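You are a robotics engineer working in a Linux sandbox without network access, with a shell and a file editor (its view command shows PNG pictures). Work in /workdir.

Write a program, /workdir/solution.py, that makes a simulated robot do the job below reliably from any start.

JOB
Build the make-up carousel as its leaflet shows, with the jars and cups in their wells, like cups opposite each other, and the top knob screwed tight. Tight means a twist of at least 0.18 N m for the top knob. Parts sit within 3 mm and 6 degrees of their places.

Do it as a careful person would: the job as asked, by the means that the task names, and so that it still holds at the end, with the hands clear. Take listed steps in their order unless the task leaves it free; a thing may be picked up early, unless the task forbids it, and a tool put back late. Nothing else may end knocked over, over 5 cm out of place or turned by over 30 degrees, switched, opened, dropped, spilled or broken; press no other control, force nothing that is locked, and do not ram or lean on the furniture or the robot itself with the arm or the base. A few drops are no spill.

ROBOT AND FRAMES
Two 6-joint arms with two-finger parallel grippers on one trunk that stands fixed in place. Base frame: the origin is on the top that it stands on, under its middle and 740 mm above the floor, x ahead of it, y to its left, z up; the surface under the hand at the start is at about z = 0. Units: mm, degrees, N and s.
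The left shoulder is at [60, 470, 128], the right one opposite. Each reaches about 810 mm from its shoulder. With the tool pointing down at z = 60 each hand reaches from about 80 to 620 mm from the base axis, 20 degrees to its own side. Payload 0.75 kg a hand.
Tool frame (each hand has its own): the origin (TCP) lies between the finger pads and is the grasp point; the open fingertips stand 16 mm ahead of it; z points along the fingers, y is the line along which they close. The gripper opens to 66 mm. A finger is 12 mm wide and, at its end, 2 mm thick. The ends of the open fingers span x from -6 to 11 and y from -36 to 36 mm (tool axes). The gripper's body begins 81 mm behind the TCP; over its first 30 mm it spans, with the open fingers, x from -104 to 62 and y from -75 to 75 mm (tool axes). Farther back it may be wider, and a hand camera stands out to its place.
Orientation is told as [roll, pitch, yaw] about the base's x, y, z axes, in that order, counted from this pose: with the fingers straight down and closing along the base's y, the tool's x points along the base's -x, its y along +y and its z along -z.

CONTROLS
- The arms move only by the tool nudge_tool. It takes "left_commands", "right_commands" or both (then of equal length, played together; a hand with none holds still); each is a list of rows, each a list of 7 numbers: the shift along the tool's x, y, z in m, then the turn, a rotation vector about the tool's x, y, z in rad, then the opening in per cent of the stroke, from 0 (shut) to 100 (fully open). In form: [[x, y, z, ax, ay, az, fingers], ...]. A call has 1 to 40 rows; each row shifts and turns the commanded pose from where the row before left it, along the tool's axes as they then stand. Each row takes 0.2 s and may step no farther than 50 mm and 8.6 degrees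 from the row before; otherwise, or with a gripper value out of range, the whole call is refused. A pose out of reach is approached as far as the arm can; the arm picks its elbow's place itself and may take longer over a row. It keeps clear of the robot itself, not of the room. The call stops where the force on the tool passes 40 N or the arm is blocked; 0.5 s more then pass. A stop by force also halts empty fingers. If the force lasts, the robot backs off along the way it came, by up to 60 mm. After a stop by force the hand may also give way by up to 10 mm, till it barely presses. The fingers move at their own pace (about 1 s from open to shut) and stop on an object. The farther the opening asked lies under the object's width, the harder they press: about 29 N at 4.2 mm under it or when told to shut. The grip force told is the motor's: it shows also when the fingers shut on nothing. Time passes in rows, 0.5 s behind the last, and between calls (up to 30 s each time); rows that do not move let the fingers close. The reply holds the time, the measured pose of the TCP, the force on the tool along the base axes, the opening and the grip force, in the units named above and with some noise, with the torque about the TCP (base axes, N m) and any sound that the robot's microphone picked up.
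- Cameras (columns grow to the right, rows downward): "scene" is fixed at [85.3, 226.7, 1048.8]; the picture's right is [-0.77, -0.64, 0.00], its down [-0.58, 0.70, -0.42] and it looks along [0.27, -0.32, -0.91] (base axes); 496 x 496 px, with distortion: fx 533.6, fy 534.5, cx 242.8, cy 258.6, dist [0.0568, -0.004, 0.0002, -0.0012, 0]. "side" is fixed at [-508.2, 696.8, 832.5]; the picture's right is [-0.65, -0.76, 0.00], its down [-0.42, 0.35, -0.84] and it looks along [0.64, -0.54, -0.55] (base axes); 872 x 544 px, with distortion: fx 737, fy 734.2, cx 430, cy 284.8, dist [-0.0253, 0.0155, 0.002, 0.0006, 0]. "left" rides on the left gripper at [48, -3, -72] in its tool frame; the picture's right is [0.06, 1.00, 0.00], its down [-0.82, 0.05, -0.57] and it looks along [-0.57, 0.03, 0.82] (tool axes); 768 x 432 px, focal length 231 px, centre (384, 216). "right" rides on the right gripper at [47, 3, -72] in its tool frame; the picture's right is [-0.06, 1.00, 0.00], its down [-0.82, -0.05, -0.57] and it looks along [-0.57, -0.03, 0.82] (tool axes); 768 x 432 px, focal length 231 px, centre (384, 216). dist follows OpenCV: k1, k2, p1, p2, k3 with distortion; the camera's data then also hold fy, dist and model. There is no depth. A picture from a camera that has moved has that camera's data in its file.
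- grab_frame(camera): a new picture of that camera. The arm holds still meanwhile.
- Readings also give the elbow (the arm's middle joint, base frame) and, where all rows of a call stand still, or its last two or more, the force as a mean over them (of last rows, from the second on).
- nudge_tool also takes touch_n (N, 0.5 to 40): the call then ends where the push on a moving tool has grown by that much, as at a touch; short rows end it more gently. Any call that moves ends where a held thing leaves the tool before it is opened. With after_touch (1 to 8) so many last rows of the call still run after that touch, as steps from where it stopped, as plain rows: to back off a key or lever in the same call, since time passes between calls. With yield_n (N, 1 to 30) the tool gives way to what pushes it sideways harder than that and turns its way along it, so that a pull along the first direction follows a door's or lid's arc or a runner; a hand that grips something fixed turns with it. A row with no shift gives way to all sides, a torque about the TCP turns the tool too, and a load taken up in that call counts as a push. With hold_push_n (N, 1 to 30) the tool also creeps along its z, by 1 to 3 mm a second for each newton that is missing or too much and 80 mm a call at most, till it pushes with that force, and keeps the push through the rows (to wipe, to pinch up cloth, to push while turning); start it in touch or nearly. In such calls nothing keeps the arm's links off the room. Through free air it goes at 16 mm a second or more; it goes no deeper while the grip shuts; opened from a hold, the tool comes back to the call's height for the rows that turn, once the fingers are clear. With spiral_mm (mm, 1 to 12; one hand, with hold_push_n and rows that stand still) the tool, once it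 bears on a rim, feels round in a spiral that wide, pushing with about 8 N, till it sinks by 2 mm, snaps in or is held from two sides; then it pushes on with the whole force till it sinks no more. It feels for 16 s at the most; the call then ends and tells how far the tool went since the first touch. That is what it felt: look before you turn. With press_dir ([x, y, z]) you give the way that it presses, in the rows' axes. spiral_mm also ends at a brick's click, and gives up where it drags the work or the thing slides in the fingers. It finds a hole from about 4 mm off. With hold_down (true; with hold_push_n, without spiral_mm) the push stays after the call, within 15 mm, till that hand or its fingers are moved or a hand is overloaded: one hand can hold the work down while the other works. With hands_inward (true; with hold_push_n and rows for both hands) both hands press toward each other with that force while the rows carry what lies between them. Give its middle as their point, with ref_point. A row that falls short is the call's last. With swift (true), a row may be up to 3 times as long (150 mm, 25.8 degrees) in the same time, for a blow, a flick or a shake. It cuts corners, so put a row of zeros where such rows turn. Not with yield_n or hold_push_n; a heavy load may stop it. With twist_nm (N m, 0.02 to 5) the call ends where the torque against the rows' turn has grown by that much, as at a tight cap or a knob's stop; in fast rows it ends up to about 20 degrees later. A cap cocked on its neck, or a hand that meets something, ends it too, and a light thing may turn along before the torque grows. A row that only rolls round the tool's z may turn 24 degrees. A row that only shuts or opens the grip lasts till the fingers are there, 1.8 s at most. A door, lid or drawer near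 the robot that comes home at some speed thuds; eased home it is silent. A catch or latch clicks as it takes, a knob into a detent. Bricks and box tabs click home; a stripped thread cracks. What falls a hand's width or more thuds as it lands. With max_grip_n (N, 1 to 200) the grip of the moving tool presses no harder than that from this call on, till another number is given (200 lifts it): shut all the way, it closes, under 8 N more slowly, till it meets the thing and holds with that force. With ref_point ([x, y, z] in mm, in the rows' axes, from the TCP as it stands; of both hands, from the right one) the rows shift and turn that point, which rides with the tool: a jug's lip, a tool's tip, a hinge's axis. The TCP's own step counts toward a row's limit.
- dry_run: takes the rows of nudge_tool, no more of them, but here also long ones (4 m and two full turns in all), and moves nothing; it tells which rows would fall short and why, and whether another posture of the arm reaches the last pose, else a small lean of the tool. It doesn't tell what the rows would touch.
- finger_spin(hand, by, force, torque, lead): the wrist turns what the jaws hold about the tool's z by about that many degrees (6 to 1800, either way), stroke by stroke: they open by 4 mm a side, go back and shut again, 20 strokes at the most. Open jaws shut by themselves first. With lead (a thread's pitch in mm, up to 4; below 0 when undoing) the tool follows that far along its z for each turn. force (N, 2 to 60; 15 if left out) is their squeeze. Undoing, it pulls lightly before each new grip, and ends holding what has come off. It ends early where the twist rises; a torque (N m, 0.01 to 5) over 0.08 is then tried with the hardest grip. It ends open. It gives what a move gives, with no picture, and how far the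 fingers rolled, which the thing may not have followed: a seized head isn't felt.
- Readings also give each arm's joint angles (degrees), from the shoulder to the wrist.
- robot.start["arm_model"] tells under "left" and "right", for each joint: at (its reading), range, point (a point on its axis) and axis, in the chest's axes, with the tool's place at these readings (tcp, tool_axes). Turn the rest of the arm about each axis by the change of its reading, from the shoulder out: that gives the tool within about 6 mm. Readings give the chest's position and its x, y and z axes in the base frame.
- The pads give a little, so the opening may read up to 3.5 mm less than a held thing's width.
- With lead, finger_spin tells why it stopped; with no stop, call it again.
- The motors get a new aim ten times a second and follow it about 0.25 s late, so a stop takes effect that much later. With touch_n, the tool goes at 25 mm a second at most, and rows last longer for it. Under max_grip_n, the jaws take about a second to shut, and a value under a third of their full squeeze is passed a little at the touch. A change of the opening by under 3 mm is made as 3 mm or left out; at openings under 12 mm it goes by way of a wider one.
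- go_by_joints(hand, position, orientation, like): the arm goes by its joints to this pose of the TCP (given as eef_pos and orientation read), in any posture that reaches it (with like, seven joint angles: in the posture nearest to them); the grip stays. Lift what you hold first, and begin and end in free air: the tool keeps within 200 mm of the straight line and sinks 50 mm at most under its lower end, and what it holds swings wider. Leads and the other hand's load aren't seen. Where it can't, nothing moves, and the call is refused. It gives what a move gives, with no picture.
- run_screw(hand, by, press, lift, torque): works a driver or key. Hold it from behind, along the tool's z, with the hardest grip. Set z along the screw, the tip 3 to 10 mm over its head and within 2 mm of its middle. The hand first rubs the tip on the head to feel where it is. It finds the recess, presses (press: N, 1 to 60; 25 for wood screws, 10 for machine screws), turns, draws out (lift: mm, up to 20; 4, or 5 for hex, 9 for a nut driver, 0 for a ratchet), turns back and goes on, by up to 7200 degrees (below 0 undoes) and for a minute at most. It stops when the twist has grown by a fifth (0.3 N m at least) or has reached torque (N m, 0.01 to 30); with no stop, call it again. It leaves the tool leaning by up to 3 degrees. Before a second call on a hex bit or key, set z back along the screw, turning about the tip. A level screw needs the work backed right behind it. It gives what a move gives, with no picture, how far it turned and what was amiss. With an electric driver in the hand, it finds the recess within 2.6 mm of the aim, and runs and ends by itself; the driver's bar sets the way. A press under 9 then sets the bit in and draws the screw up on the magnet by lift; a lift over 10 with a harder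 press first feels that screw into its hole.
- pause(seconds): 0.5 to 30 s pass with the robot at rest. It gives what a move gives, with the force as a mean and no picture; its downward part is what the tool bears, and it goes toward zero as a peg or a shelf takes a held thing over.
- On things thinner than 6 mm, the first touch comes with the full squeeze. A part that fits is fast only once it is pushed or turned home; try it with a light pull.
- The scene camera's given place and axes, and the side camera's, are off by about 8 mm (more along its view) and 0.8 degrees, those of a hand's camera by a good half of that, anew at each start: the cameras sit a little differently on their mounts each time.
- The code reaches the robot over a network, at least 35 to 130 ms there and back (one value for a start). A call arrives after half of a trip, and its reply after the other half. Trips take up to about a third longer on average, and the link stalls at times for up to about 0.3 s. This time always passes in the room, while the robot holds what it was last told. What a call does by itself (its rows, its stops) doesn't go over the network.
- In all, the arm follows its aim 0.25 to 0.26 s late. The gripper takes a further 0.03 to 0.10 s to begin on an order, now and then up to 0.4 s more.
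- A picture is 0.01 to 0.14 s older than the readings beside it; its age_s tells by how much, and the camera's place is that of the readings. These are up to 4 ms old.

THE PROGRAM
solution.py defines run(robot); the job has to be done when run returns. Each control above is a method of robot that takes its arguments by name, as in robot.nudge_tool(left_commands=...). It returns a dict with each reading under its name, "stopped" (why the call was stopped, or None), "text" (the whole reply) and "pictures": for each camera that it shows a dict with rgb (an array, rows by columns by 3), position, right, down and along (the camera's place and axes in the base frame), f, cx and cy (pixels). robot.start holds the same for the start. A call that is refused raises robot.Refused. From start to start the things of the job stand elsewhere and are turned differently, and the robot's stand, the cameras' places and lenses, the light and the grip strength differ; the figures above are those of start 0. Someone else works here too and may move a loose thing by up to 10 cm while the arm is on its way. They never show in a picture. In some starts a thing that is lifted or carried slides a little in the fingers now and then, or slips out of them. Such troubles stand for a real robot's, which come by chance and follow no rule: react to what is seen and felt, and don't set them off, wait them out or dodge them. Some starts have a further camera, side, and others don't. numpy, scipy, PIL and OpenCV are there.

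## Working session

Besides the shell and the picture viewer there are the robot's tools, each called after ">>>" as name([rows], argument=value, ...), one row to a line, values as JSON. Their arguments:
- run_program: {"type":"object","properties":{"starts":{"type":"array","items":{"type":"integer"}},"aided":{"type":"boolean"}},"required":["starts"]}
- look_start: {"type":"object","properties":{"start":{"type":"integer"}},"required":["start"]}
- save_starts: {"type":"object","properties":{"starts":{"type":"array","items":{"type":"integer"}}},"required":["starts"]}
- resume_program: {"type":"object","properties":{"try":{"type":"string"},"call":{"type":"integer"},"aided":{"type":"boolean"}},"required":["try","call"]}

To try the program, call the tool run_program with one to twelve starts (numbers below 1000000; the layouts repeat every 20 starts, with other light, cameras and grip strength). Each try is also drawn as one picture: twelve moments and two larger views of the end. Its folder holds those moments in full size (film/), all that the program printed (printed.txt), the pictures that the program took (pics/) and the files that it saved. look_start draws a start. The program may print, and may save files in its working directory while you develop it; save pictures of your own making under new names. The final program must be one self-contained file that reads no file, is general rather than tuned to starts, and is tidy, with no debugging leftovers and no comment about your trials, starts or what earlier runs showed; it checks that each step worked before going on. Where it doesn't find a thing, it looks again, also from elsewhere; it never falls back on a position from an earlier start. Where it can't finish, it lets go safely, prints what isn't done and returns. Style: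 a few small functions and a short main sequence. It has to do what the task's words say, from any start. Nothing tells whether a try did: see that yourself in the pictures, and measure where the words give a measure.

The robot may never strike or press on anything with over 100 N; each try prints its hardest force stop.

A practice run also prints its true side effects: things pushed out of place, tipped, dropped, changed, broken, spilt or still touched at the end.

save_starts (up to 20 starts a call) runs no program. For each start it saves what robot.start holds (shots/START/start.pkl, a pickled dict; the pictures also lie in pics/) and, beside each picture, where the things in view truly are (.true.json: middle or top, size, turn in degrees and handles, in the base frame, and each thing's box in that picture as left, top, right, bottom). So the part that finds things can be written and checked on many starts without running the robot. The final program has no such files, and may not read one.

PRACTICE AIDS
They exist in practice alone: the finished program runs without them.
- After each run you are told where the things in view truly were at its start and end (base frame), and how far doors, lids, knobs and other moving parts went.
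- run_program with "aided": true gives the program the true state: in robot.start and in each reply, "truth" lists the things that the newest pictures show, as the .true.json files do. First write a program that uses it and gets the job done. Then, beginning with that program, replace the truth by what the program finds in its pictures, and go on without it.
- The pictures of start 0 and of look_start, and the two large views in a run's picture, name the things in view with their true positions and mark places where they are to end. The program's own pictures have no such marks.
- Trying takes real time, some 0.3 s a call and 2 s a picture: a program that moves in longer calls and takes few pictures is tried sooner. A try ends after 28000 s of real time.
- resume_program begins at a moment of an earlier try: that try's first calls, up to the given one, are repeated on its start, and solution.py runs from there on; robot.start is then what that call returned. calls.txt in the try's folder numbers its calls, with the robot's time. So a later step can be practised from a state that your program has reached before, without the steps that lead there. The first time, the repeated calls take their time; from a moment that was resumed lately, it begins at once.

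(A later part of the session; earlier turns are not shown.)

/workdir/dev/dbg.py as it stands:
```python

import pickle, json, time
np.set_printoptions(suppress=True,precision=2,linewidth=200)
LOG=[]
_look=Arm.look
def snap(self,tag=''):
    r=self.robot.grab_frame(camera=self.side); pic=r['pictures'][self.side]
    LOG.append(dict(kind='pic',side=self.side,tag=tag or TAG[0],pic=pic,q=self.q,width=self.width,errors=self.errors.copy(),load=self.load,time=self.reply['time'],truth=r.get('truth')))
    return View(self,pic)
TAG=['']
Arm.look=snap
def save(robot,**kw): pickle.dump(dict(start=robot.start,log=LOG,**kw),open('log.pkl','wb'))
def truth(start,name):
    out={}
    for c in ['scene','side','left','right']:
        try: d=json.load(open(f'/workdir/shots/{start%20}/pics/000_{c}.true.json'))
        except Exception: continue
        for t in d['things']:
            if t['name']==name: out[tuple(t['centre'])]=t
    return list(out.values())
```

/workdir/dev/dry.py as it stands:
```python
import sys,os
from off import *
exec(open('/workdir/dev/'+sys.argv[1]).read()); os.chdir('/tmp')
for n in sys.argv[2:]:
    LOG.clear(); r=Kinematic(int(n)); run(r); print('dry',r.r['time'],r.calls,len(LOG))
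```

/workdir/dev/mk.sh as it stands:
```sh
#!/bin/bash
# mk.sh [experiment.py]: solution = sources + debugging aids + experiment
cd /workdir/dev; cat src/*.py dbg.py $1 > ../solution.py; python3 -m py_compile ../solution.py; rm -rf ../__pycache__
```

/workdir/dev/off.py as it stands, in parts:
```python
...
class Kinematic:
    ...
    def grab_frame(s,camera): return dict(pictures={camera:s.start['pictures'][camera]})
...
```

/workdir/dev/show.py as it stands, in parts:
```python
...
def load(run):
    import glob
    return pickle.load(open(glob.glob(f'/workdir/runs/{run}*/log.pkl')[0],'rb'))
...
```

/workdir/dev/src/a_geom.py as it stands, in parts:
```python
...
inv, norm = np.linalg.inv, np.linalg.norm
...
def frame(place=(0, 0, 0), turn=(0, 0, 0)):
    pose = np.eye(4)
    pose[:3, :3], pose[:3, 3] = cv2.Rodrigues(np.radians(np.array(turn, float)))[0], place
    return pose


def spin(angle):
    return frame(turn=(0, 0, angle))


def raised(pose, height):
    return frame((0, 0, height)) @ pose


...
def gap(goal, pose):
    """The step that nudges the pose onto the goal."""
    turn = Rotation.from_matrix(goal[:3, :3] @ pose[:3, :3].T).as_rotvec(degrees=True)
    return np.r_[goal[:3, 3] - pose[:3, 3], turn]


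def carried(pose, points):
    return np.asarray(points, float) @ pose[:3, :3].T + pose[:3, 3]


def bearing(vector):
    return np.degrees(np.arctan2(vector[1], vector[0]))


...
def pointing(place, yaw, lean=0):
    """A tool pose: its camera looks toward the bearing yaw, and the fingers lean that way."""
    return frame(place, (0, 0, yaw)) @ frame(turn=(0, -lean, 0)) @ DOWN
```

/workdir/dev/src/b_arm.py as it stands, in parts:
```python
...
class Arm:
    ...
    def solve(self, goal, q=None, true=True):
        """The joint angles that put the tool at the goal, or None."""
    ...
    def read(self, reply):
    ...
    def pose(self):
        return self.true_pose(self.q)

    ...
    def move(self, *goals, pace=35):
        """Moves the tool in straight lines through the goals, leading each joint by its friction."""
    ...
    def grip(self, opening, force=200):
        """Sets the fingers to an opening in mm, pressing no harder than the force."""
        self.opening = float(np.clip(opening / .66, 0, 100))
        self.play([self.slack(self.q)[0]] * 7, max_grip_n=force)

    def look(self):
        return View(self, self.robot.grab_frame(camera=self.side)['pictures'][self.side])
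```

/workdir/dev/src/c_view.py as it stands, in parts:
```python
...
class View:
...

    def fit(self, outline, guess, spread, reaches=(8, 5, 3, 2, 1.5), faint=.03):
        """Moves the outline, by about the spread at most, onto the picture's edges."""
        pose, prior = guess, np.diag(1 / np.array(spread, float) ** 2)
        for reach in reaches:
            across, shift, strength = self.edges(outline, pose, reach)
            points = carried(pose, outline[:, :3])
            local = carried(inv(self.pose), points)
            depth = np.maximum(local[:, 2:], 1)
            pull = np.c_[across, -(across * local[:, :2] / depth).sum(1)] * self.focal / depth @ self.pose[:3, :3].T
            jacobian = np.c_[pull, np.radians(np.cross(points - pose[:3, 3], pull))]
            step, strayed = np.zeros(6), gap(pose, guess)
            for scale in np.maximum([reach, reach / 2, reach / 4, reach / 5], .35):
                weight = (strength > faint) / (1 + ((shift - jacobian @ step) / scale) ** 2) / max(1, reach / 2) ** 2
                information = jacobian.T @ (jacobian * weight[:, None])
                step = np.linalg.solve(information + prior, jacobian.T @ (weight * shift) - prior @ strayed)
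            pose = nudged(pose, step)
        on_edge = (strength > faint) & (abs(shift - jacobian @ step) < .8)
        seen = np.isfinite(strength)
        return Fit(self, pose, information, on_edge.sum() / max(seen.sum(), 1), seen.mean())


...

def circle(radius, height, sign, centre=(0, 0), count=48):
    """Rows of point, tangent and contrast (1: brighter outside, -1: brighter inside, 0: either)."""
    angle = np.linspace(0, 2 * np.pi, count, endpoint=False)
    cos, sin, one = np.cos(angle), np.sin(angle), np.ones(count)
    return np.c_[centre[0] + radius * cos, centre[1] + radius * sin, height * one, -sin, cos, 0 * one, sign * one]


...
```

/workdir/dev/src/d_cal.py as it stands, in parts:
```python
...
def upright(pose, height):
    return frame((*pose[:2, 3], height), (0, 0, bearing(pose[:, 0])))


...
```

View /tmp/m.png

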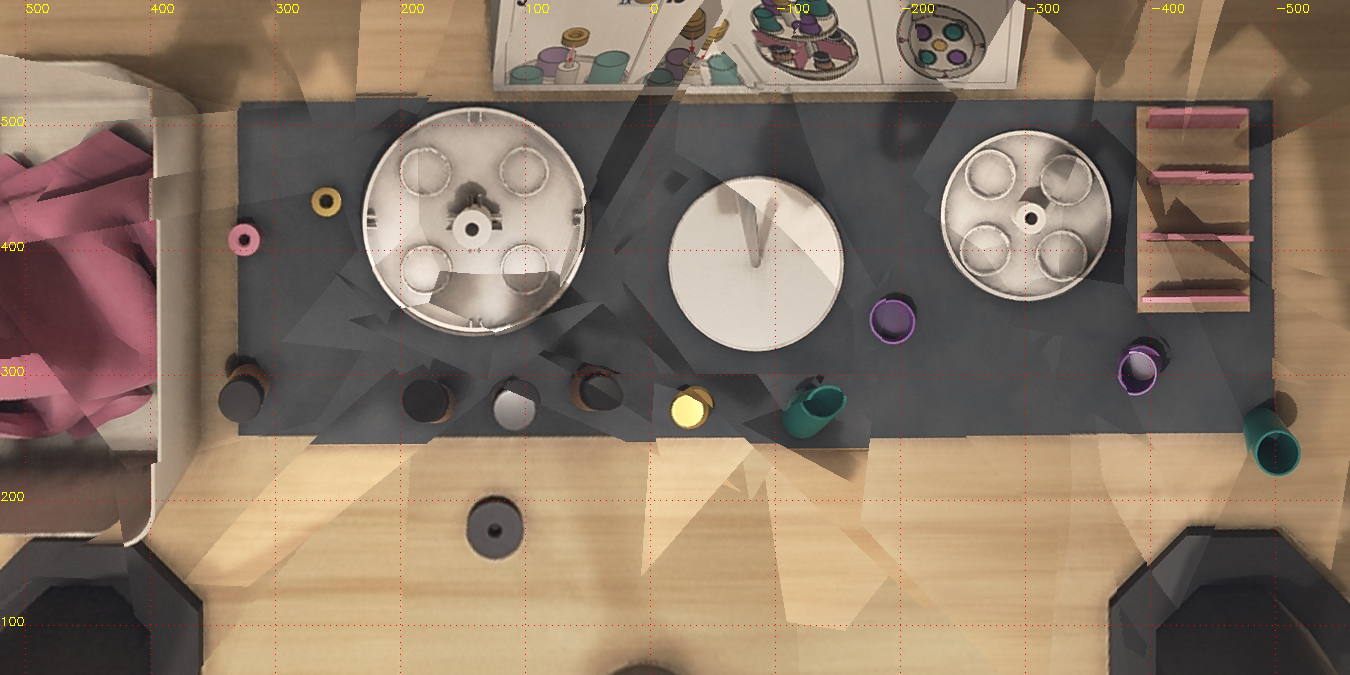

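```bash
cd /workdir/dev; python3 - <<'EOF'
s=open('src/c_view.py').read()
s=s[:s.index('def circle(')]
s=s.replace('''    def fit(self, outline, guess''','''    def fit(self, part, guess''').replace('''"""Moves the outline, by about''','''"""Moves the part's outline, by about''')
s=s.replace('''        for reach in reaches:
            across''','''        for reach in reaches:
            outline = part.outline(carried(inv(pose), self.pose[:3, 3]))
            across''')
open('src/c_view.py','w').write(s.rstrip()+'\n\n')
EOF
cat > src/c_wparts.py <<'EOF'

# ---------------------------------------------------------------- the parts (origin: middle of the underside)

def arc(radius, height, sign, centre=(0, 0), count=40, middle=0, half=np.pi):
    """Outline rows: point, tangent and contrast (1: brighter outside, -1: brighter inside, 0: either)."""
    angle = middle + half * ((np.arange(count) + .5) / count * 2 - 1)
    cos, sin, one = np.cos(angle), np.sin(angle), np.ones(count)
    return np.c_[centre[0] + radius * cos, centre[1] + radius * sin, height * one, -sin, cos, 0 * one, sign * one]


def segment(first, last, count):
    first, last = np.array(first, float), np.array(last, float)
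    share = (np.arange(count)[:, None] + .5) / count
    return np.c_[first + share * (last - first), np.tile((last - first) / norm(last - first), (count, 1)), np.zeros(count)]


class Part:
    """A round part. It is taken across its width, at the height grip."""
    yaws, offset = range(0, 360, 15), 0

    def __init__(self, name, radius, height, grip, squeeze, circles=(), width=None):
        self.name, self.radius, self.height, self.grip, self.squeeze = name, radius, height, grip, squeeze
        self.circles, self.width = list(circles), width or 2 * radius

    def outline(self, eye):
        """The edges that show from the eye, a point in the part's own frame."""
        toward = np.arctan2(eye[1], eye[0])
        half = np.arccos(min(1, self.radius / norm(eye[:2])))
        edges = self.circles * int(eye[2] > self.height)
        for height, whole in ((self.height, eye[2] > self.height), (0, eye[2] < 0)):
            if whole or half > .5:
                edges.append(arc(self.radius, height, 0, count=48 if whole else 16, middle=toward, half=np.pi if whole else half))
        if half > .5:
            for x, y in arc(self.radius, 0, 0, count=2, middle=toward, half=2 * half)[:, :2]:
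                edges.append(segment((x, y, 0), (x, y, self.height), int(self.height / 4)))
        return np.vstack(edges)

    def surface(self):
        return np.vstack([arc(self.radius, z, 0, count=16)[:, :3] for z in np.linspace(0, self.height, 4)])


class Disc(Part):
    """A wide, white part with a stem in its middle, by which it is taken."""

    def outline(self, eye):
        return np.vstack(self.circles)

    def surface(self):
        stem = [arc(self.width / 2, z, 0, count=6)[:, :3] for z in np.linspace(self.height, 20, self.height // 8)]
        return np.vstack(stem + [arc(self.radius, z, 0, count=48)[:, :3] for z in (0, self.circles[0][0, 2])])


class Divider(Part):
    yaws, offset = (0, 180), 10

    def outline(self, eye):
        x, y = np.array([self.radius, self.width / 2]) * np.where(eye[:2] < 0, -1, 1)
        top = [(x, y, self.height), (-x, y, self.height), (-x, -y, self.height), (x, -y, self.height)]
        edges = [segment(a, b, 20 if a[1] == b[1] else 6) for a, b in zip(top, top[1:] + top[:1])]
        uprights = [(x, y), (-x, y)] * int(abs(eye[1]) > 15) + [(x, -y)] * int(abs(eye[0]) > 45)
        return np.vstack(edges + [segment((a, b, 14), (a, b, self.height), 10) for a, b in uprights])

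    def surface(self):
        return np.array(list(itertools.product(np.linspace(-36, 36, 9), (-2, 2), (0, 20, 40))))


def tier(name, radius, height, rim, hub, pitch, well, well_top):
    circles = [arc(radius, rim, -1, count=160), arc(radius - 3.2, rim, 1, count=100),
               arc(hub, height, -1, count=36), arc(4.5, height, 1, count=24)]
    for centre in arc(pitch, 0, 0, count=4)[:, :2]:
        circles += [arc(well, well_top, 1, centre, 32), arc(well + 3, well_top, -1, centre, 32)]
    return Disc(name, radius, height, height - 9, 200, circles, 2 * hub)


FOOT = Disc('foot', 70, 166, 120, 200, [arc(70, 11.3, -1, count=160)], 8)
LARGE = tier('large tier', 90, 62, 18.1, 13, 56, 17.1, 9.4)
SMALL = tier('small tier', 68, 42, 11.1, 11, 43, 17.4, 10.3)
RING = Part('bearing ring', 24, 10, 9, 200, [arc(5, 10, 0, count=16)])
SLEEVE = Part('spacer sleeve', 12.5, 16, 10, 200, [arc(5, 16, 0, count=16)])
COLLAR = Part('collar', 12, 9, 9, 200, [arc(6, 9, 0, count=16)])
KNOB = Part('top knob', 14, 20, 11, 200)
JAR = Part('powder jar', 16.5, 29, 20, 15)
TALL = Part('tall cup', 17, 38, 24, 8, [arc(15, 38, 0)])
LOW = Part('low cup', 17, 26, 18, 8, [arc(15, 26, 0)])
DIVIDER = Divider('divider', 36, 40, 31, 200, width=4)

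EOF
cat > src/e_plan.py <<'EOF'

# ---------------------------------------------------------------- choosing how to hold a part

PAD = np.array([3, 0, 9])       # the point between the fingertips that meets a part's axis
# Boxes round the hand, as x, y and z ranges; the fingers' y counts from their pads.
FINGER_BOXES = np.array([[(-4, 11), (0, 5), (7, 16)], [(-9, 16), (0, 11), (-5, 7)],
                         [(-16, 22), (0, 19), (-25, -5)], [(-27, 33), (0, 27), (-81, -25)]], float)
BODY_BOXES = np.array([[(-37, 30), (-77, 77), (-110, -81)], [(25, 63), (-12, 12), (-95, -72)],
                       [(-116, -37), (-23, 23), (-142, -95)], [(-40, 40), (-40, 40), (-225, -110)]], float)


def holding(part, yaw, lean):
    """The tool's pose in the frame of the part that it holds."""
    return pointing((part.offset, 0, part.grip), yaw, lean) @ frame(-PAD)


def clearance(tool, opening, obstacles):
    """How far the hand keeps from the obstacles' points; the table counts for all but the fingertips."""
    fingers = FINGER_BOXES + np.array([0, opening / 2, 0])[:, None]
    boxes = np.concatenate([fingers, fingers * [[1], [-1], [1]], BODY_BOXES])
    middle, half = boxes.mean(2), abs(np.diff(boxes)[..., 0]) / 2
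    lowest = carried(tool, middle)[:, 2] - half @ abs(tool[2, :3])
    local = carried(inv(tool), obstacles)
    local = local[norm(local - [0, 0, -90], axis=1) < 190]
    distance = (abs(local[:, None] - middle) - half).max(2)
    return min(distance.min(initial=99), np.delete(lowest, [0, 1, 4, 5]).min() - MAT + 4)


def ease(arm, tool, opening, obstacles, rise):
    """A score for working at this tool pose and that much above it: 0 is ideal, None is out of the question."""
    room = min(clearance(raised(tool, height), opening, obstacles) for height in (0, 20, 45))
    if room < 1:
        return None
    low, high = arm.solve(tool), arm.solve(raised(tool, rise))
    if low is None or high is None or abs(low[5] - high[5]) > 90:
        return None
    q = np.array([low, high])
    strain = np.maximum(0, [q[:, 4].max() - 108, 30 - q[:, 4].min(), 22 - q[:, 2].min(), abs(q[:, 3]).max() - 40,
                            abs(q[:, 5]).max() - 160])
    return -strain.sum() / 2 - 40 / min(room, 12) + 40 / 12 - abs(low[5]) / 200


def best_tool(arm, part, poses, lean, opening, obstacles, rise, yaws=None):
    """Of all ways to hold the part at these poses with this lean, the easiest: score and tool pose."""
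    tools = [pose @ holding(part, yaw, lean) for pose in poses for yaw in yaws or part.yaws]
    scored = [(ease(arm, tool, opening, obstacles, rise), tool) for tool in tools]
    return max((entry for entry in scored if entry[0] is not None), key=lambda entry: entry[0], default=(-np.inf, None))


def block(low, high, step=12):
    """Points on the top and the sides of a box."""
    axes = [np.linspace(a, b, int((b - a) / step) + 2) for a, b in zip(low, high)]
    points = np.array(list(itertools.product(*axes)))
    return points[np.isclose(points, low)[:, :2].any(1) | np.isclose(points, high).any(1)]

EOF
cat > e2.py <<'EOF'

def say(*a): print(*[np.round(x,2) if isinstance(x,(float,np.ndarray,np.floating)) else x for x in a],flush=True)
def tru(robot,name):
    r=robot.grab_frame(camera='scene'); return [(t['centre'],t['yaw'],t['tilt']) for t in r.get('truth',[]) if t['name']==name]
def sounds(a): return [l for l in a.reply['text'].split('\n') if 'sound' in l.lower() or 'thud' in l.lower() or 'click' in l.lower()]
FIX=np.vstack([block((200,355,0),(560,400,130)),np.array([(525+.5*z,y,z) for z in range(0,290,15) for y in range(-310,140,15)]),
   arc(55,30,0,count=24)[:,:3],arc(40,90,0,count=24)[:,:3],block((-40,365,0),(175,575,70),20),block((-40,-575,0),(175,-365,70),20)])
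def P(x,y,z=8,yaw=0): return frame((x,y,z),(0,0,yaw))
W=[(FOOT,P(390,-85)),(RING,P(170,125,0)),(LARGE,P(425,140)),(SMALL,P(428,-301,8,-4)),(SLEEVE,P(411,324)),(COLLAR,P(441,259)),(KNOB,P(274,-32)),
   (JAR,P(289,44)),(JAR,P(280,110)),(JAR,P(280,175)),(JAR,P(288,324)),(TALL,P(271,-126)),(TALL,P(251,-492)),(LOW,P(344,-193)),(LOW,P(308,-390))]+[(DIVIDER,P(x,-435,11,90)) for x in (365,410,455,500)]
W=[list(w) for w in W]
def obst(skip): return np.vstack([FIX]+[carried(T,p.surface()) for i,(p,T) in enumerate(W) if i!=skip])
def travel(a,goal,z):
    here=a.pose; z0=max(z,0)
    up=raised(here,max(0,z-here[2,3])); over=raised(goal,max(0,z-goal[2,3]))
    while a.solve(up) is None: up=up@frame(turn=(0,-5,0))
    while a.solve(over) is None: over=over@frame(turn=(0,-5,0))
    a.move(up,over,goal)
def choose(a,i,seats,leans=(0,-10,10,-20,20,30),rise=60,top=60):
    part,T=W[i]; O=obst(i); best=None
    for lean in leans:
        s1,t1=best_tool(a,part,[T,T@spin(180)] if part is DIVIDER else [T],lean,min(66,part.width+24),O,rise)
        s2,t2=best_tool(a,part,seats,lean,part.width+8,O,top)
        sc=s1+s2-abs(lean)/10
        if best is None or sc>best[0]: best=(sc,lean,t1,t2)
    say('choose',part.name,best[0],best[1],bearing(-best[2][:,0]),bearing(-best[3][:,0])); return best[1:]
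def pick(a,i,tool,up=45):
    part,T=W[i]; G=inv(T)@tool; TAG[0]='pick '+part.name
    a.opening=min(66,part.width+24)/.66
    travel(a,raised(tool,up),200)
    v=a.look(); f=v.fit(part,T,[4,4,1,.5,.5,3],(12,8,5,3,2,1.5)); say('seen',gap(f.pose,T),f.support,f.seen); T=upright(f.pose,T[2,3])
    a.move(raised(T@G,8),pace=15); a.centre((T@G)[:3,3],within=1); a.move(T@G,pace=5); say('at',gap(a.pose,T@G))
    a.grip(0,part.squeeze); held=inv(a.pose)@T; say('gripped',a.width,a.reply[a.side+'_grasp_force'],gap(a.pose,T@G))
    a.load=6 if part is FOOT else 1.2 if isinstance(part,Disc) else .2
    a.move(raised(a.pose,25),pace=8); TAG[0]='held '+part.name
    v=a.look(); f=v.fit(part,a.pose@held,[2,2,2,3,3,1],(8,5,3,2,1.5)); say('in hand',gap(inv(a.pose)@f.pose,held),f.support,f.seen,a.width,a.force)
    LOG[-1]['held']=held
    return inv(a.pose)@f.pose if f.support>.5 else held
def aim(tool,held,seat):
    """tool pose near this one that puts the held part's axis on the seat's"""
    p=tool@held; return frame(seat[:3,3],(0,0,bearing(p[:,0])))@inv(held)
def release(a,part):
    a.grip(part.width+10); a.load=0; say('released',sounds(a))
def setup(robot):
    A={k:Arm(robot,k) for k in ('left','right')}
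    for k,e in pickle.load(open('/workdir/dev/err1.pkl','rb')).items(): A[k].errors=e
    return A['left'],A['right']
HOME={'left':pointing((300,330,230),-30,25),'right':pointing((300,-330,230),30,25)}
def thread(a,i,S,z,limit=74):
    """onto the post, down to seat height z"""
    part=W[i][0]; seat=raised(S,z)
    lean,t1,t2=choose(a,i,[raised(S,max(z,166-limit-part.grip))],(0,),top=90)
    held=pick(a,i,t1); entry=aim(t2,held,raised(S,166))
    travel(a,raised(entry,10),raised(entry,20)[2,3]); TAG[0]='hover '+part.name
    v=a.look(); f=v.fit(part,a.pose@held,[1,1,1,2,2,1],(5,3,2,1.5)); say('in hand',gap(inv(a.pose)@f.pose,held),f.support,f.seen)
    f=v.fit(FOOT,S,[3,3,1,.5,.5,1]); say('foot',gap(f.pose,S),f.support,f.seen)
    a.move(raised(entry,4),pace=4); a.centre(S[:3,3],held); say('centred',gap(a.pose@held,raised(S,166)))
    for h in (163,159,150,130):
        a.move(aim(t2,held,raised(S,h)),pace=3); say('down',h,gap(a.pose@held,raised(S,h)),a.force)
    end=max(z,166-limit-(inv(held))[2,3]); a.move(aim(t2,held,raised(S,end)),pace=8); say('down',end,gap(a.pose@held,raised(S,end)),a.force)
    release(a,part); a.move(raised(a.pose,200-a.pose[2,3]),pace=15); W[i][1]=seat; a.look()
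def run(robot):
  try:
    L,R=setup(robot)
    for a in (L,R): travel(a,HOME[a.side],230)
    S=P(160,-20,0)
    lean,t1,t2=choose(R,0,[S]); held=pick(R,0,t1,70)
    goal=aim(t2,held,S); travel(R,raised(goal,12),190); TAG[0]='foot down'
    v=R.look(); f=v.fit(FOOT,R.pose@held,[3,3,5,3,3,1]); say('in hand',gap(inv(R.pose)@f.pose,held),f.support,f.seen,'abs',gap(f.pose,S)); held=inv(R.pose)@f.pose
    goal=aim(t2,held,S); R.move(raised(goal,5),pace=4); R.load=0; R.move(raised(goal,-1),pace=2); say(gap(R.pose,goal),R.force); release(R,FOOT)
    R.move(raised(R.pose,75)); f=R.look().fit(FOOT,S,[8,8,1,.5,.5,1],(12,8,5,3,2,1.5)); say('foot',gap(f.pose,S),f.support,tru(robot,'carousel foot')); S=W[0][1]=upright(f.pose,0)
    travel(R,HOME['right'],230)
    travel(L,pointing((160,-20,200),-77),200); f=L.look().fit(FOOT,S,[8,8,1,.5,.5,1],(12,8,5,3,2,1.5)); say('foot L',gap(f.pose,S),f.support); S=upright(f.pose,0)
    thread(L,1,S,15); say(tru(robot,'bearing ring'))
    f=L.look().fit(FOOT,S,[8,8,1,.5,.5,1]); say('foot L',gap(f.pose,S),f.support); S=upright(f.pose,0)
    thread(L,2,S,25,76); 
    f=L.look().fit(LARGE,raised(S,25),[8,8,3,1,1,20]); say('large',gap(f.pose,S),f.support)
    travel(L,HOME['left'],230)
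  finally: save(robot)
EOF
python3 dry.py e2.py 1 | grep -v "^down\|^in hand" | head -50; ./mk.sh e2.py
```

```text
choose foot -0.02 0 45.0 75.0
seen [ 5.02 -0.37  0.    0.01 -0.02 -0.  ] 0.14 1.0
at [-0.1  -0.12  0.11 -0.02  0.02  0.  ]
gripped 65.9 0.1 [-0.21 -0.24  0.22 -0.04  0.04  0.  ]
[-0.04 -0.17 -0.94 -0.03  0.01  0.  ] [-0.6 -0.7 -0.5]
released []
foot [ -6.08 -14.52  -0.19  -0.01   0.01  -0.  ] 0.13 []
foot L [-7.31  5.06 -0.4   0.07 -0.01  0.  ] 0.17
choose bearing ring -0.04 0 -75.0 -75.0
seen [-1.36 -0.48 -0.21  0.02  0.01  0.  ] 0.13 1.0
at [-0.06  0.2  -0.05  0.04  0.01  0.  ]
gripped 65.9 0.1 [-0.13  0.41 -0.11  0.08  0.02  0.  ]
foot [ 1.11 -1.01  0.31 -0.04 -0.    0.  ] 0.13 1.0
centred [-0.01  0.14  4.45 -0.02 -0.    0.  ]
released []
[]
foot L [-4.93 -5.21  0.27 -0.04 -0.03  0.  ] 0.14
choose large tier -0.42 0 -45.0 0.0
seen [-0.42 -1.36  1.3   0.03 -0.31  1.29] 0.12 0.83
at [-0.14  0.13  0.02  0.03  0.03 -0.  ]
gripped 65.9 0.1 [-0.28  0.26  0.03  0.06  0.06 -0.  ]
foot [ 2.34  3.39  0.11  0.   -0.01 -0.  ] 0.09 1.0
centred [ 0.04  0.06  5.88 -0.21  0.05 45.  ]
released []
large [-0.85  1.39 20.73  0.38  0.49  2.81] 0.1
dry 111.90000000000086 43 15
```

```bash
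cd /workdir/dev; ls -la . src; cat src/a_geom.py src/b_arm.py
```

```text
.:
total 160
drwxr-xr-x 3 agent agent 4096 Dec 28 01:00 .
drwxr-xr-x 7 agent agent 4096 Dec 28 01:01 ..
-rw-r--r-- 1 agent agent  775 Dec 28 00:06 cal0.py
-rw-r--r-- 1 agent agent  854 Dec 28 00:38 dbg.py
-rw-r--r-- 1 agent agent  208 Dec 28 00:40 dry.py
-rw-r--r-- 1 agent agent 1958 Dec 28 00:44 e1.py
-rw-r--r-- 1 agent agent 5628 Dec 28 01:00 e2.py
-rw-r--r-- 1 agent agent  485 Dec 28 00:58 err0.pkl
-rw-r--r-- 1 agent agent  485 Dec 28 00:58 err1.pkl
-rw-r--r-- 1 agent agent  485 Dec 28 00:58 err2.pkl
-rw-r--r-- 1 agent agent 1408 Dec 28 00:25 fr.py
-rw-r--r-- 1 agent agent 1431 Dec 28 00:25 fr2.py
-rw-r--r-- 1 agent agent  799 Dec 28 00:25 fr3.py
-rw-r--r-- 1 agent agent 1405 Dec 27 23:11 lib0.py
-rw-r--r-- 1 agent agent 3501 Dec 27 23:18 lib1.py
-rw-r--r-- 1 agent agent 5768 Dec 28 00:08 lib2.py
-rw-r--r-- 1 agent agent 4893 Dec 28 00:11 lib3.py
-rwxr-xr-x 1 agent agent  204 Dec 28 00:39 mk.sh
-rw-r--r-- 1 agent agent  937 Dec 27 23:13 mont.py
-rw-r--r-- 1 agent agent 4264 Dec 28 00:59 off.py
-rw-r--r-- 1 agent agent 3322 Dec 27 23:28 poses_large.pkl
-rw-r--r-- 1 agent agent 3356 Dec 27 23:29 poses_small.pkl
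-rw-r--r-- 1 agent agent 3356 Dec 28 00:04 poses_small2.pkl
-rw-r--r-- 1 agent agent 1670 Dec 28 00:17 show.py
drwxr-xr-x 2 agent agent 4096 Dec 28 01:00 src
-rw-r--r-- 1 agent agent 1298 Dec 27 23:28 t1.py
-rw-r--r-- 1 agent agent 1466 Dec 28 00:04 t2.py
-rw-r--r-- 1 agent agent 1630 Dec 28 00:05 t3.py
-rw-r--r-- 1 agent agent  287 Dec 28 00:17 t4.py
-rw-r--r-- 1 agent agent  907 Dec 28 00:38 t5.py
-rw-r--r-- 1 agent agent 1422 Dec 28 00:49 t6.py
-rw-r--r-- 1 agent agent 2641 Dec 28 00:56 t7.py
-rw-r--r-- 1 agent agent 1416 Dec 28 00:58 t8.py
-rw-r--r-- 1 agent agent  553 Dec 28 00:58 t9.py
-rw-r--r-- 1 agent agent 5954 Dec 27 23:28 vis0.py

src:
total 48
drwxr-xr-x 2 agent agent 4096 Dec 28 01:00 .
drwxr-xr-x 3 agent agent 4096 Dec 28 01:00 ..
-rw-r--r-- 1 agent agent 1620 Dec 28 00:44 a_geom.py
-rw-r--r-- 1 agent agent 8287 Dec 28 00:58 b_arm.py
-rw-r--r-- 1 agent agent 4979 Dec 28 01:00 c_view.py
-rw-r--r-- 1 agent agent 4333 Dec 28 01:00 c_wparts.py
-rw-r--r-- 1 agent agent 2144 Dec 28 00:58 d_cal.py
-rw-r--r-- 1 agent agent 3026 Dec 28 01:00 e_plan.py
"""Builds the make-up carousel with two arms and their hand cameras. Units: mm, degrees, N."""
import itertools

import cv2
import numpy as np
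from scipy.optimize import least_squares
from scipy.spatial.transform import Rotation

inv, norm = np.linalg.inv, np.linalg.norm


class Trouble(Exception):
    """A step did not work out."""


# ---------------------------------------------------------------- poses (4 x 4 matrices)

def frame(place=(0, 0, 0), turn=(0, 0, 0)):
    pose = np.eye(4)
    pose[:3, :3], pose[:3, 3] = cv2.Rodrigues(np.radians(np.array(turn, float)))[0], place
    return pose


def spin(angle):
    return frame(turn=(0, 0, angle))


def raised(pose, height):
    return frame((0, 0, height)) @ pose


def nudged(pose, step):
    """The pose shifted and turned about its own origin, along the base's axes."""
    return frame(pose[:3, 3] + step[:3], step[3:]) @ frame(-pose[:3, 3]) @ pose


def gap(goal, pose):
    """The step that nudges the pose onto the goal."""
    turn = Rotation.from_matrix(goal[:3, :3] @ pose[:3, :3].T).as_rotvec(degrees=True)
    return np.r_[goal[:3, 3] - pose[:3, 3], turn]


def carried(pose, points):
    return np.asarray(points, float) @ pose[:3, :3].T + pose[:3, 3]


def bearing(vector):
    return np.degrees(np.arctan2(vector[1], vector[0]))


def tilt(pose):
    return np.degrees(np.arccos(np.clip(pose[2, 2], -1, 1)))


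DOWN = frame(turn=(0, 180, 0))


def pointing(place, yaw, lean=0):
    """A tool pose: its camera looks toward the bearing yaw, and the fingers lean that way."""
    return frame(place, (0, 0, yaw)) @ frame(turn=(0, -lean, 0)) @ DOWN


# ---------------------------------------------------------------- an arm

JOINTS = [0, 1, 3, 4, 5, 6]
STIFFNESS = np.radians([43, 265, 227, 78, 37, 10])      # N m a degree
FRICTION = np.array([.1, .15, .38, .15, .18, .16])      # degrees by which an unloaded joint trails
# What is learnt of an arm: joint offsets (6), the pose of its base (6) and that of its camera (6).
ERROR_SPREAD = np.array([1, .6, .6, 2.5, 2.5, 2.5, 4, 4, 2, .4, .4, .1, 4, 4, 8, .4, .4, .4])


class Arm:
    def __init__(self, robot, side):
        self.robot, self.side = robot, side
        start, model = robot.start, robot.start['arm_model'][side]
        chest = frame(start['chest position'])
        chest[:3, :3] = Rotation.from_matrix(np.transpose(start['chest axes'])).as_matrix()
        self.zero, self.limits = np.array(model['at'])[JOINTS], np.array(model['range'])[JOINTS].T
        self.pivots = carried(chest, np.array(model['point'])[JOINTS])
        self.axes = np.array(model['axis'])[JOINTS] @ chest[:3, :3].T
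        self.axes /= norm(self.axes, axis=1, keepdims=True)
        self.tool = frame(model['tcp'])
        self.tool[:3, :3] = Rotation.from_matrix(np.transpose(model['tool_axes'])).as_matrix()
        self.tool = chest @ self.tool
        self.errors, self.load, self.opening = np.zeros(len(ERROR_SPREAD)), 0, 100
        self.read(start)
        self.mount = inv(self.reading) @ camera_pose(start['pictures'][side])
        self.synchronise()

    def chain(self, q):
        """Tool pose, Jacobian (per degree) and the torques of gravity (N m) at these joint angles."""
        pose, axes, pivots = np.eye(4), np.zeros((6, 3)), np.zeros((6, 3))
        for j, angle in enumerate(q - self.zero):
            axes[j], pivots[j] = pose[:3, :3] @ self.axes[j], carried(pose, self.pivots[j])
            link = frame(turn=self.axes[j] * angle)
            link[:3, 3] = self.pivots[j] - link[:3, :3] @ self.pivots[j]
            pose = pose @ link
        pose = pose @ self.tool
        tcp, shoulder, elbow, wrist = pose[:3, 3], pivots[1], pivots[2], pivots[4]
        sink = np.c_[axes[:, 1], -axes[:, 0], np.zeros(6)] / 1000
        weights = ((8.5, (shoulder + elbow) / 2, 1), (6.5, (elbow + wrist) / 2, 2),
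                   (7, .55 * wrist + .45 * tcp, 5), (self.load, tcp, 5))
        torques = sum(w * ((at - pivots) * sink).sum(1) * (np.arange(6) <= last) for w, at, last in weights)
        return pose, np.vstack([np.radians(np.cross(axes, tcp - pivots).T), axes.T]), torques

    def true_pose(self, q, errors=None):
        """Where the tool really is when the motors read q."""
        errors = self.errors if errors is None else errors
        return frame(self.pivots[0] + errors[6:9], errors[9:12]) @ frame(-self.pivots[0]) @ self.chain(q + errors[:6])[0]

    def camera(self, q, errors=None):
        errors = self.errors if errors is None else errors
        return self.true_pose(q, errors) @ self.mount @ frame(errors[12:15], errors[15:])

    def solve(self, goal, q=None, true=True):
        """The joint angles that put the tool at the goal, or None."""
        if q is None:
            waist = bearing(self.pivots[4] - self.pivots[1]) - bearing(goal[:3, 3] - self.pivots[1])
            q = np.array([self.zero[0] + waist * -self.axes[0, 2], 10, 70, 0, 90, 0])
            q[5] = -(gap(goal, self.chain(q)[0])[3:] @ -self.chain(q)[1][3:, 5])
        weight = np.array([1, 1, 1, 4, 4, 4])
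        for _ in range(25):
            pose, jacobian, _ = self.chain(q)
            error = gap(goal, self.true_pose(q) if true else pose) * weight
            if norm(error) < .02:
                return q
            jacobian *= weight[:, None]
            step = np.linalg.solve(jacobian.T @ jacobian + .02 * np.eye(6), jacobian.T @ error)
            q = np.clip(q + step * min(1, 30 / abs(step).max()), *(self.limits + [[3], [-3]]))
        return None

    def read(self, reply):
        self.reply = reply
        self.width, self.force = reply[self.side + '_grip_width'], np.array(reply[self.side + '_contact_force'])
        turn = Rotation.from_euler('xyz', reply[self.side + '_orientation'], degrees=True)
        self.reading = frame(reply[self.side + '_eef_pos'], turn.as_rotvec(degrees=True)) @ DOWN
        coarse = np.array(reply[self.side + '_joint angles'])[JOINTS]
        fine = self.solve(self.reading, coarse, true=False)
        self.q = coarse if fine is None else fine

    @property
    def pose(self):
        return self.true_pose(self.q)

    def slack(self, q):
        """The command that holds the joints at q, and how far it may stray before they move."""
        torques = self.chain(q)[2]
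        return q - torques / STIFFNESS, FRICTION + .5 * abs(torques) / STIFFNESS * [0, 1, 0, 0, 0, 0]

    def synchronise(self):
        """Makes the commanded pose a known one, as at the start and after a stop."""
        self.aim = self.chain(self.slack(self.q)[0])[0]
        angles = Rotation.from_matrix((self.aim @ DOWN)[:3, :3]).as_euler('xyz', degrees=True)
        self.read(self.robot.go_by_joints(hand=self.side, position=self.aim[:3, 3].tolist(), orientation=angles.tolist(),
                                          like=self.reply[self.side + '_joint angles']))

    def play(self, commands, **options):
        """Sends joint commands, one a row."""
        rows = []
        for q in commands:
            aim = self.chain(q)[0]
            step = gap(inv(self.aim) @ aim, np.eye(4))
            rows.append([*(step[:3] / 1000).tolist(), *np.radians(step[3:]).tolist(), float(self.opening)])
            self.aim = aim
        for first in range(0, len(rows), 40):
            self.read(self.robot.nudge_tool(**{self.side + '_commands': rows[first:first + 40]}, **options))
            if self.reply['stopped']:
                reason = self.reply['stopped']
                self.synchronise()
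                raise Trouble(f'the {self.side} arm was stopped: {reason}')

    def move(self, *goals, pace=35):
        """Moves the tool in straight lines through the goals, leading each joint by its friction."""
        q, commands = self.q, []
        for goal in goals:
            end = self.solve(goal)
            if end is None:
                raise Trouble(f'the {self.side} arm cannot reach {goal[:3, 3].round()}')
            first, origin = q, self.true_pose(q)[:3, 3]
            swing = abs(end - first)
            count = int(max(norm(goal[:3, 3] - origin) / pace, swing[[0, 3, 5]].sum() / 6, swing[[1, 2, 4]].max() / 5)) + 1
            for share in np.arange(1, count + 1) / count:
                blend = first + share * (end - first)
                way = self.true_pose(blend)
                way[:3, 3] = origin + share * (goal[:3, 3] - origin)
                straight = self.solve(way, blend)
                last, q = q, blend if straight is None else straight
                middle, band = self.slack(q)
                commands.append(middle + band * np.clip((q - last) / .1, -1, 1))
            commands += commands[-1:] * (1 + (norm(goal[:3, 3] - origin) > 30 * count))
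        self.play(commands + [middle])

    def centre(self, goal, point=np.eye(4), within=.5):
        """Shakes waist and wrist free of their friction till a point of the tool lies over the goal."""
        free = np.array([1, 0, 0, 0, 1, 0])
        trim = np.zeros(6)
        for attempt in range(6):
            miss = goal[:2] - (self.pose @ point)[:2, 3]
            if norm(miss) < within:
                break
            lever = np.array([(self.true_pose(self.q + np.eye(6)[j]) @ point - self.pose @ point)[:2, 3] for j in (0, 4)])
            step = np.zeros(6)
            step[[0, 4]] = np.linalg.solve(lever.T, miss)
            trim += step * .4 * (attempt > 0)
            middle, band = self.slack(self.q + step + trim)
            self.play([middle + free * band * np.sign(step) * size for size in (4, -3.2, 2.5, -2, 1.6, -1.3, 1, 0)])

    def grip(self, opening, force=200):
        """Sets the fingers to an opening in mm, pressing no harder than the force."""
        self.opening = float(np.clip(opening / .66, 0, 100))
        self.play([self.slack(self.q)[0]] * 7, max_grip_n=force)

    def look(self):
        return View(self, self.robot.grab_frame(camera=self.side)['pictures'][self.side])
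```

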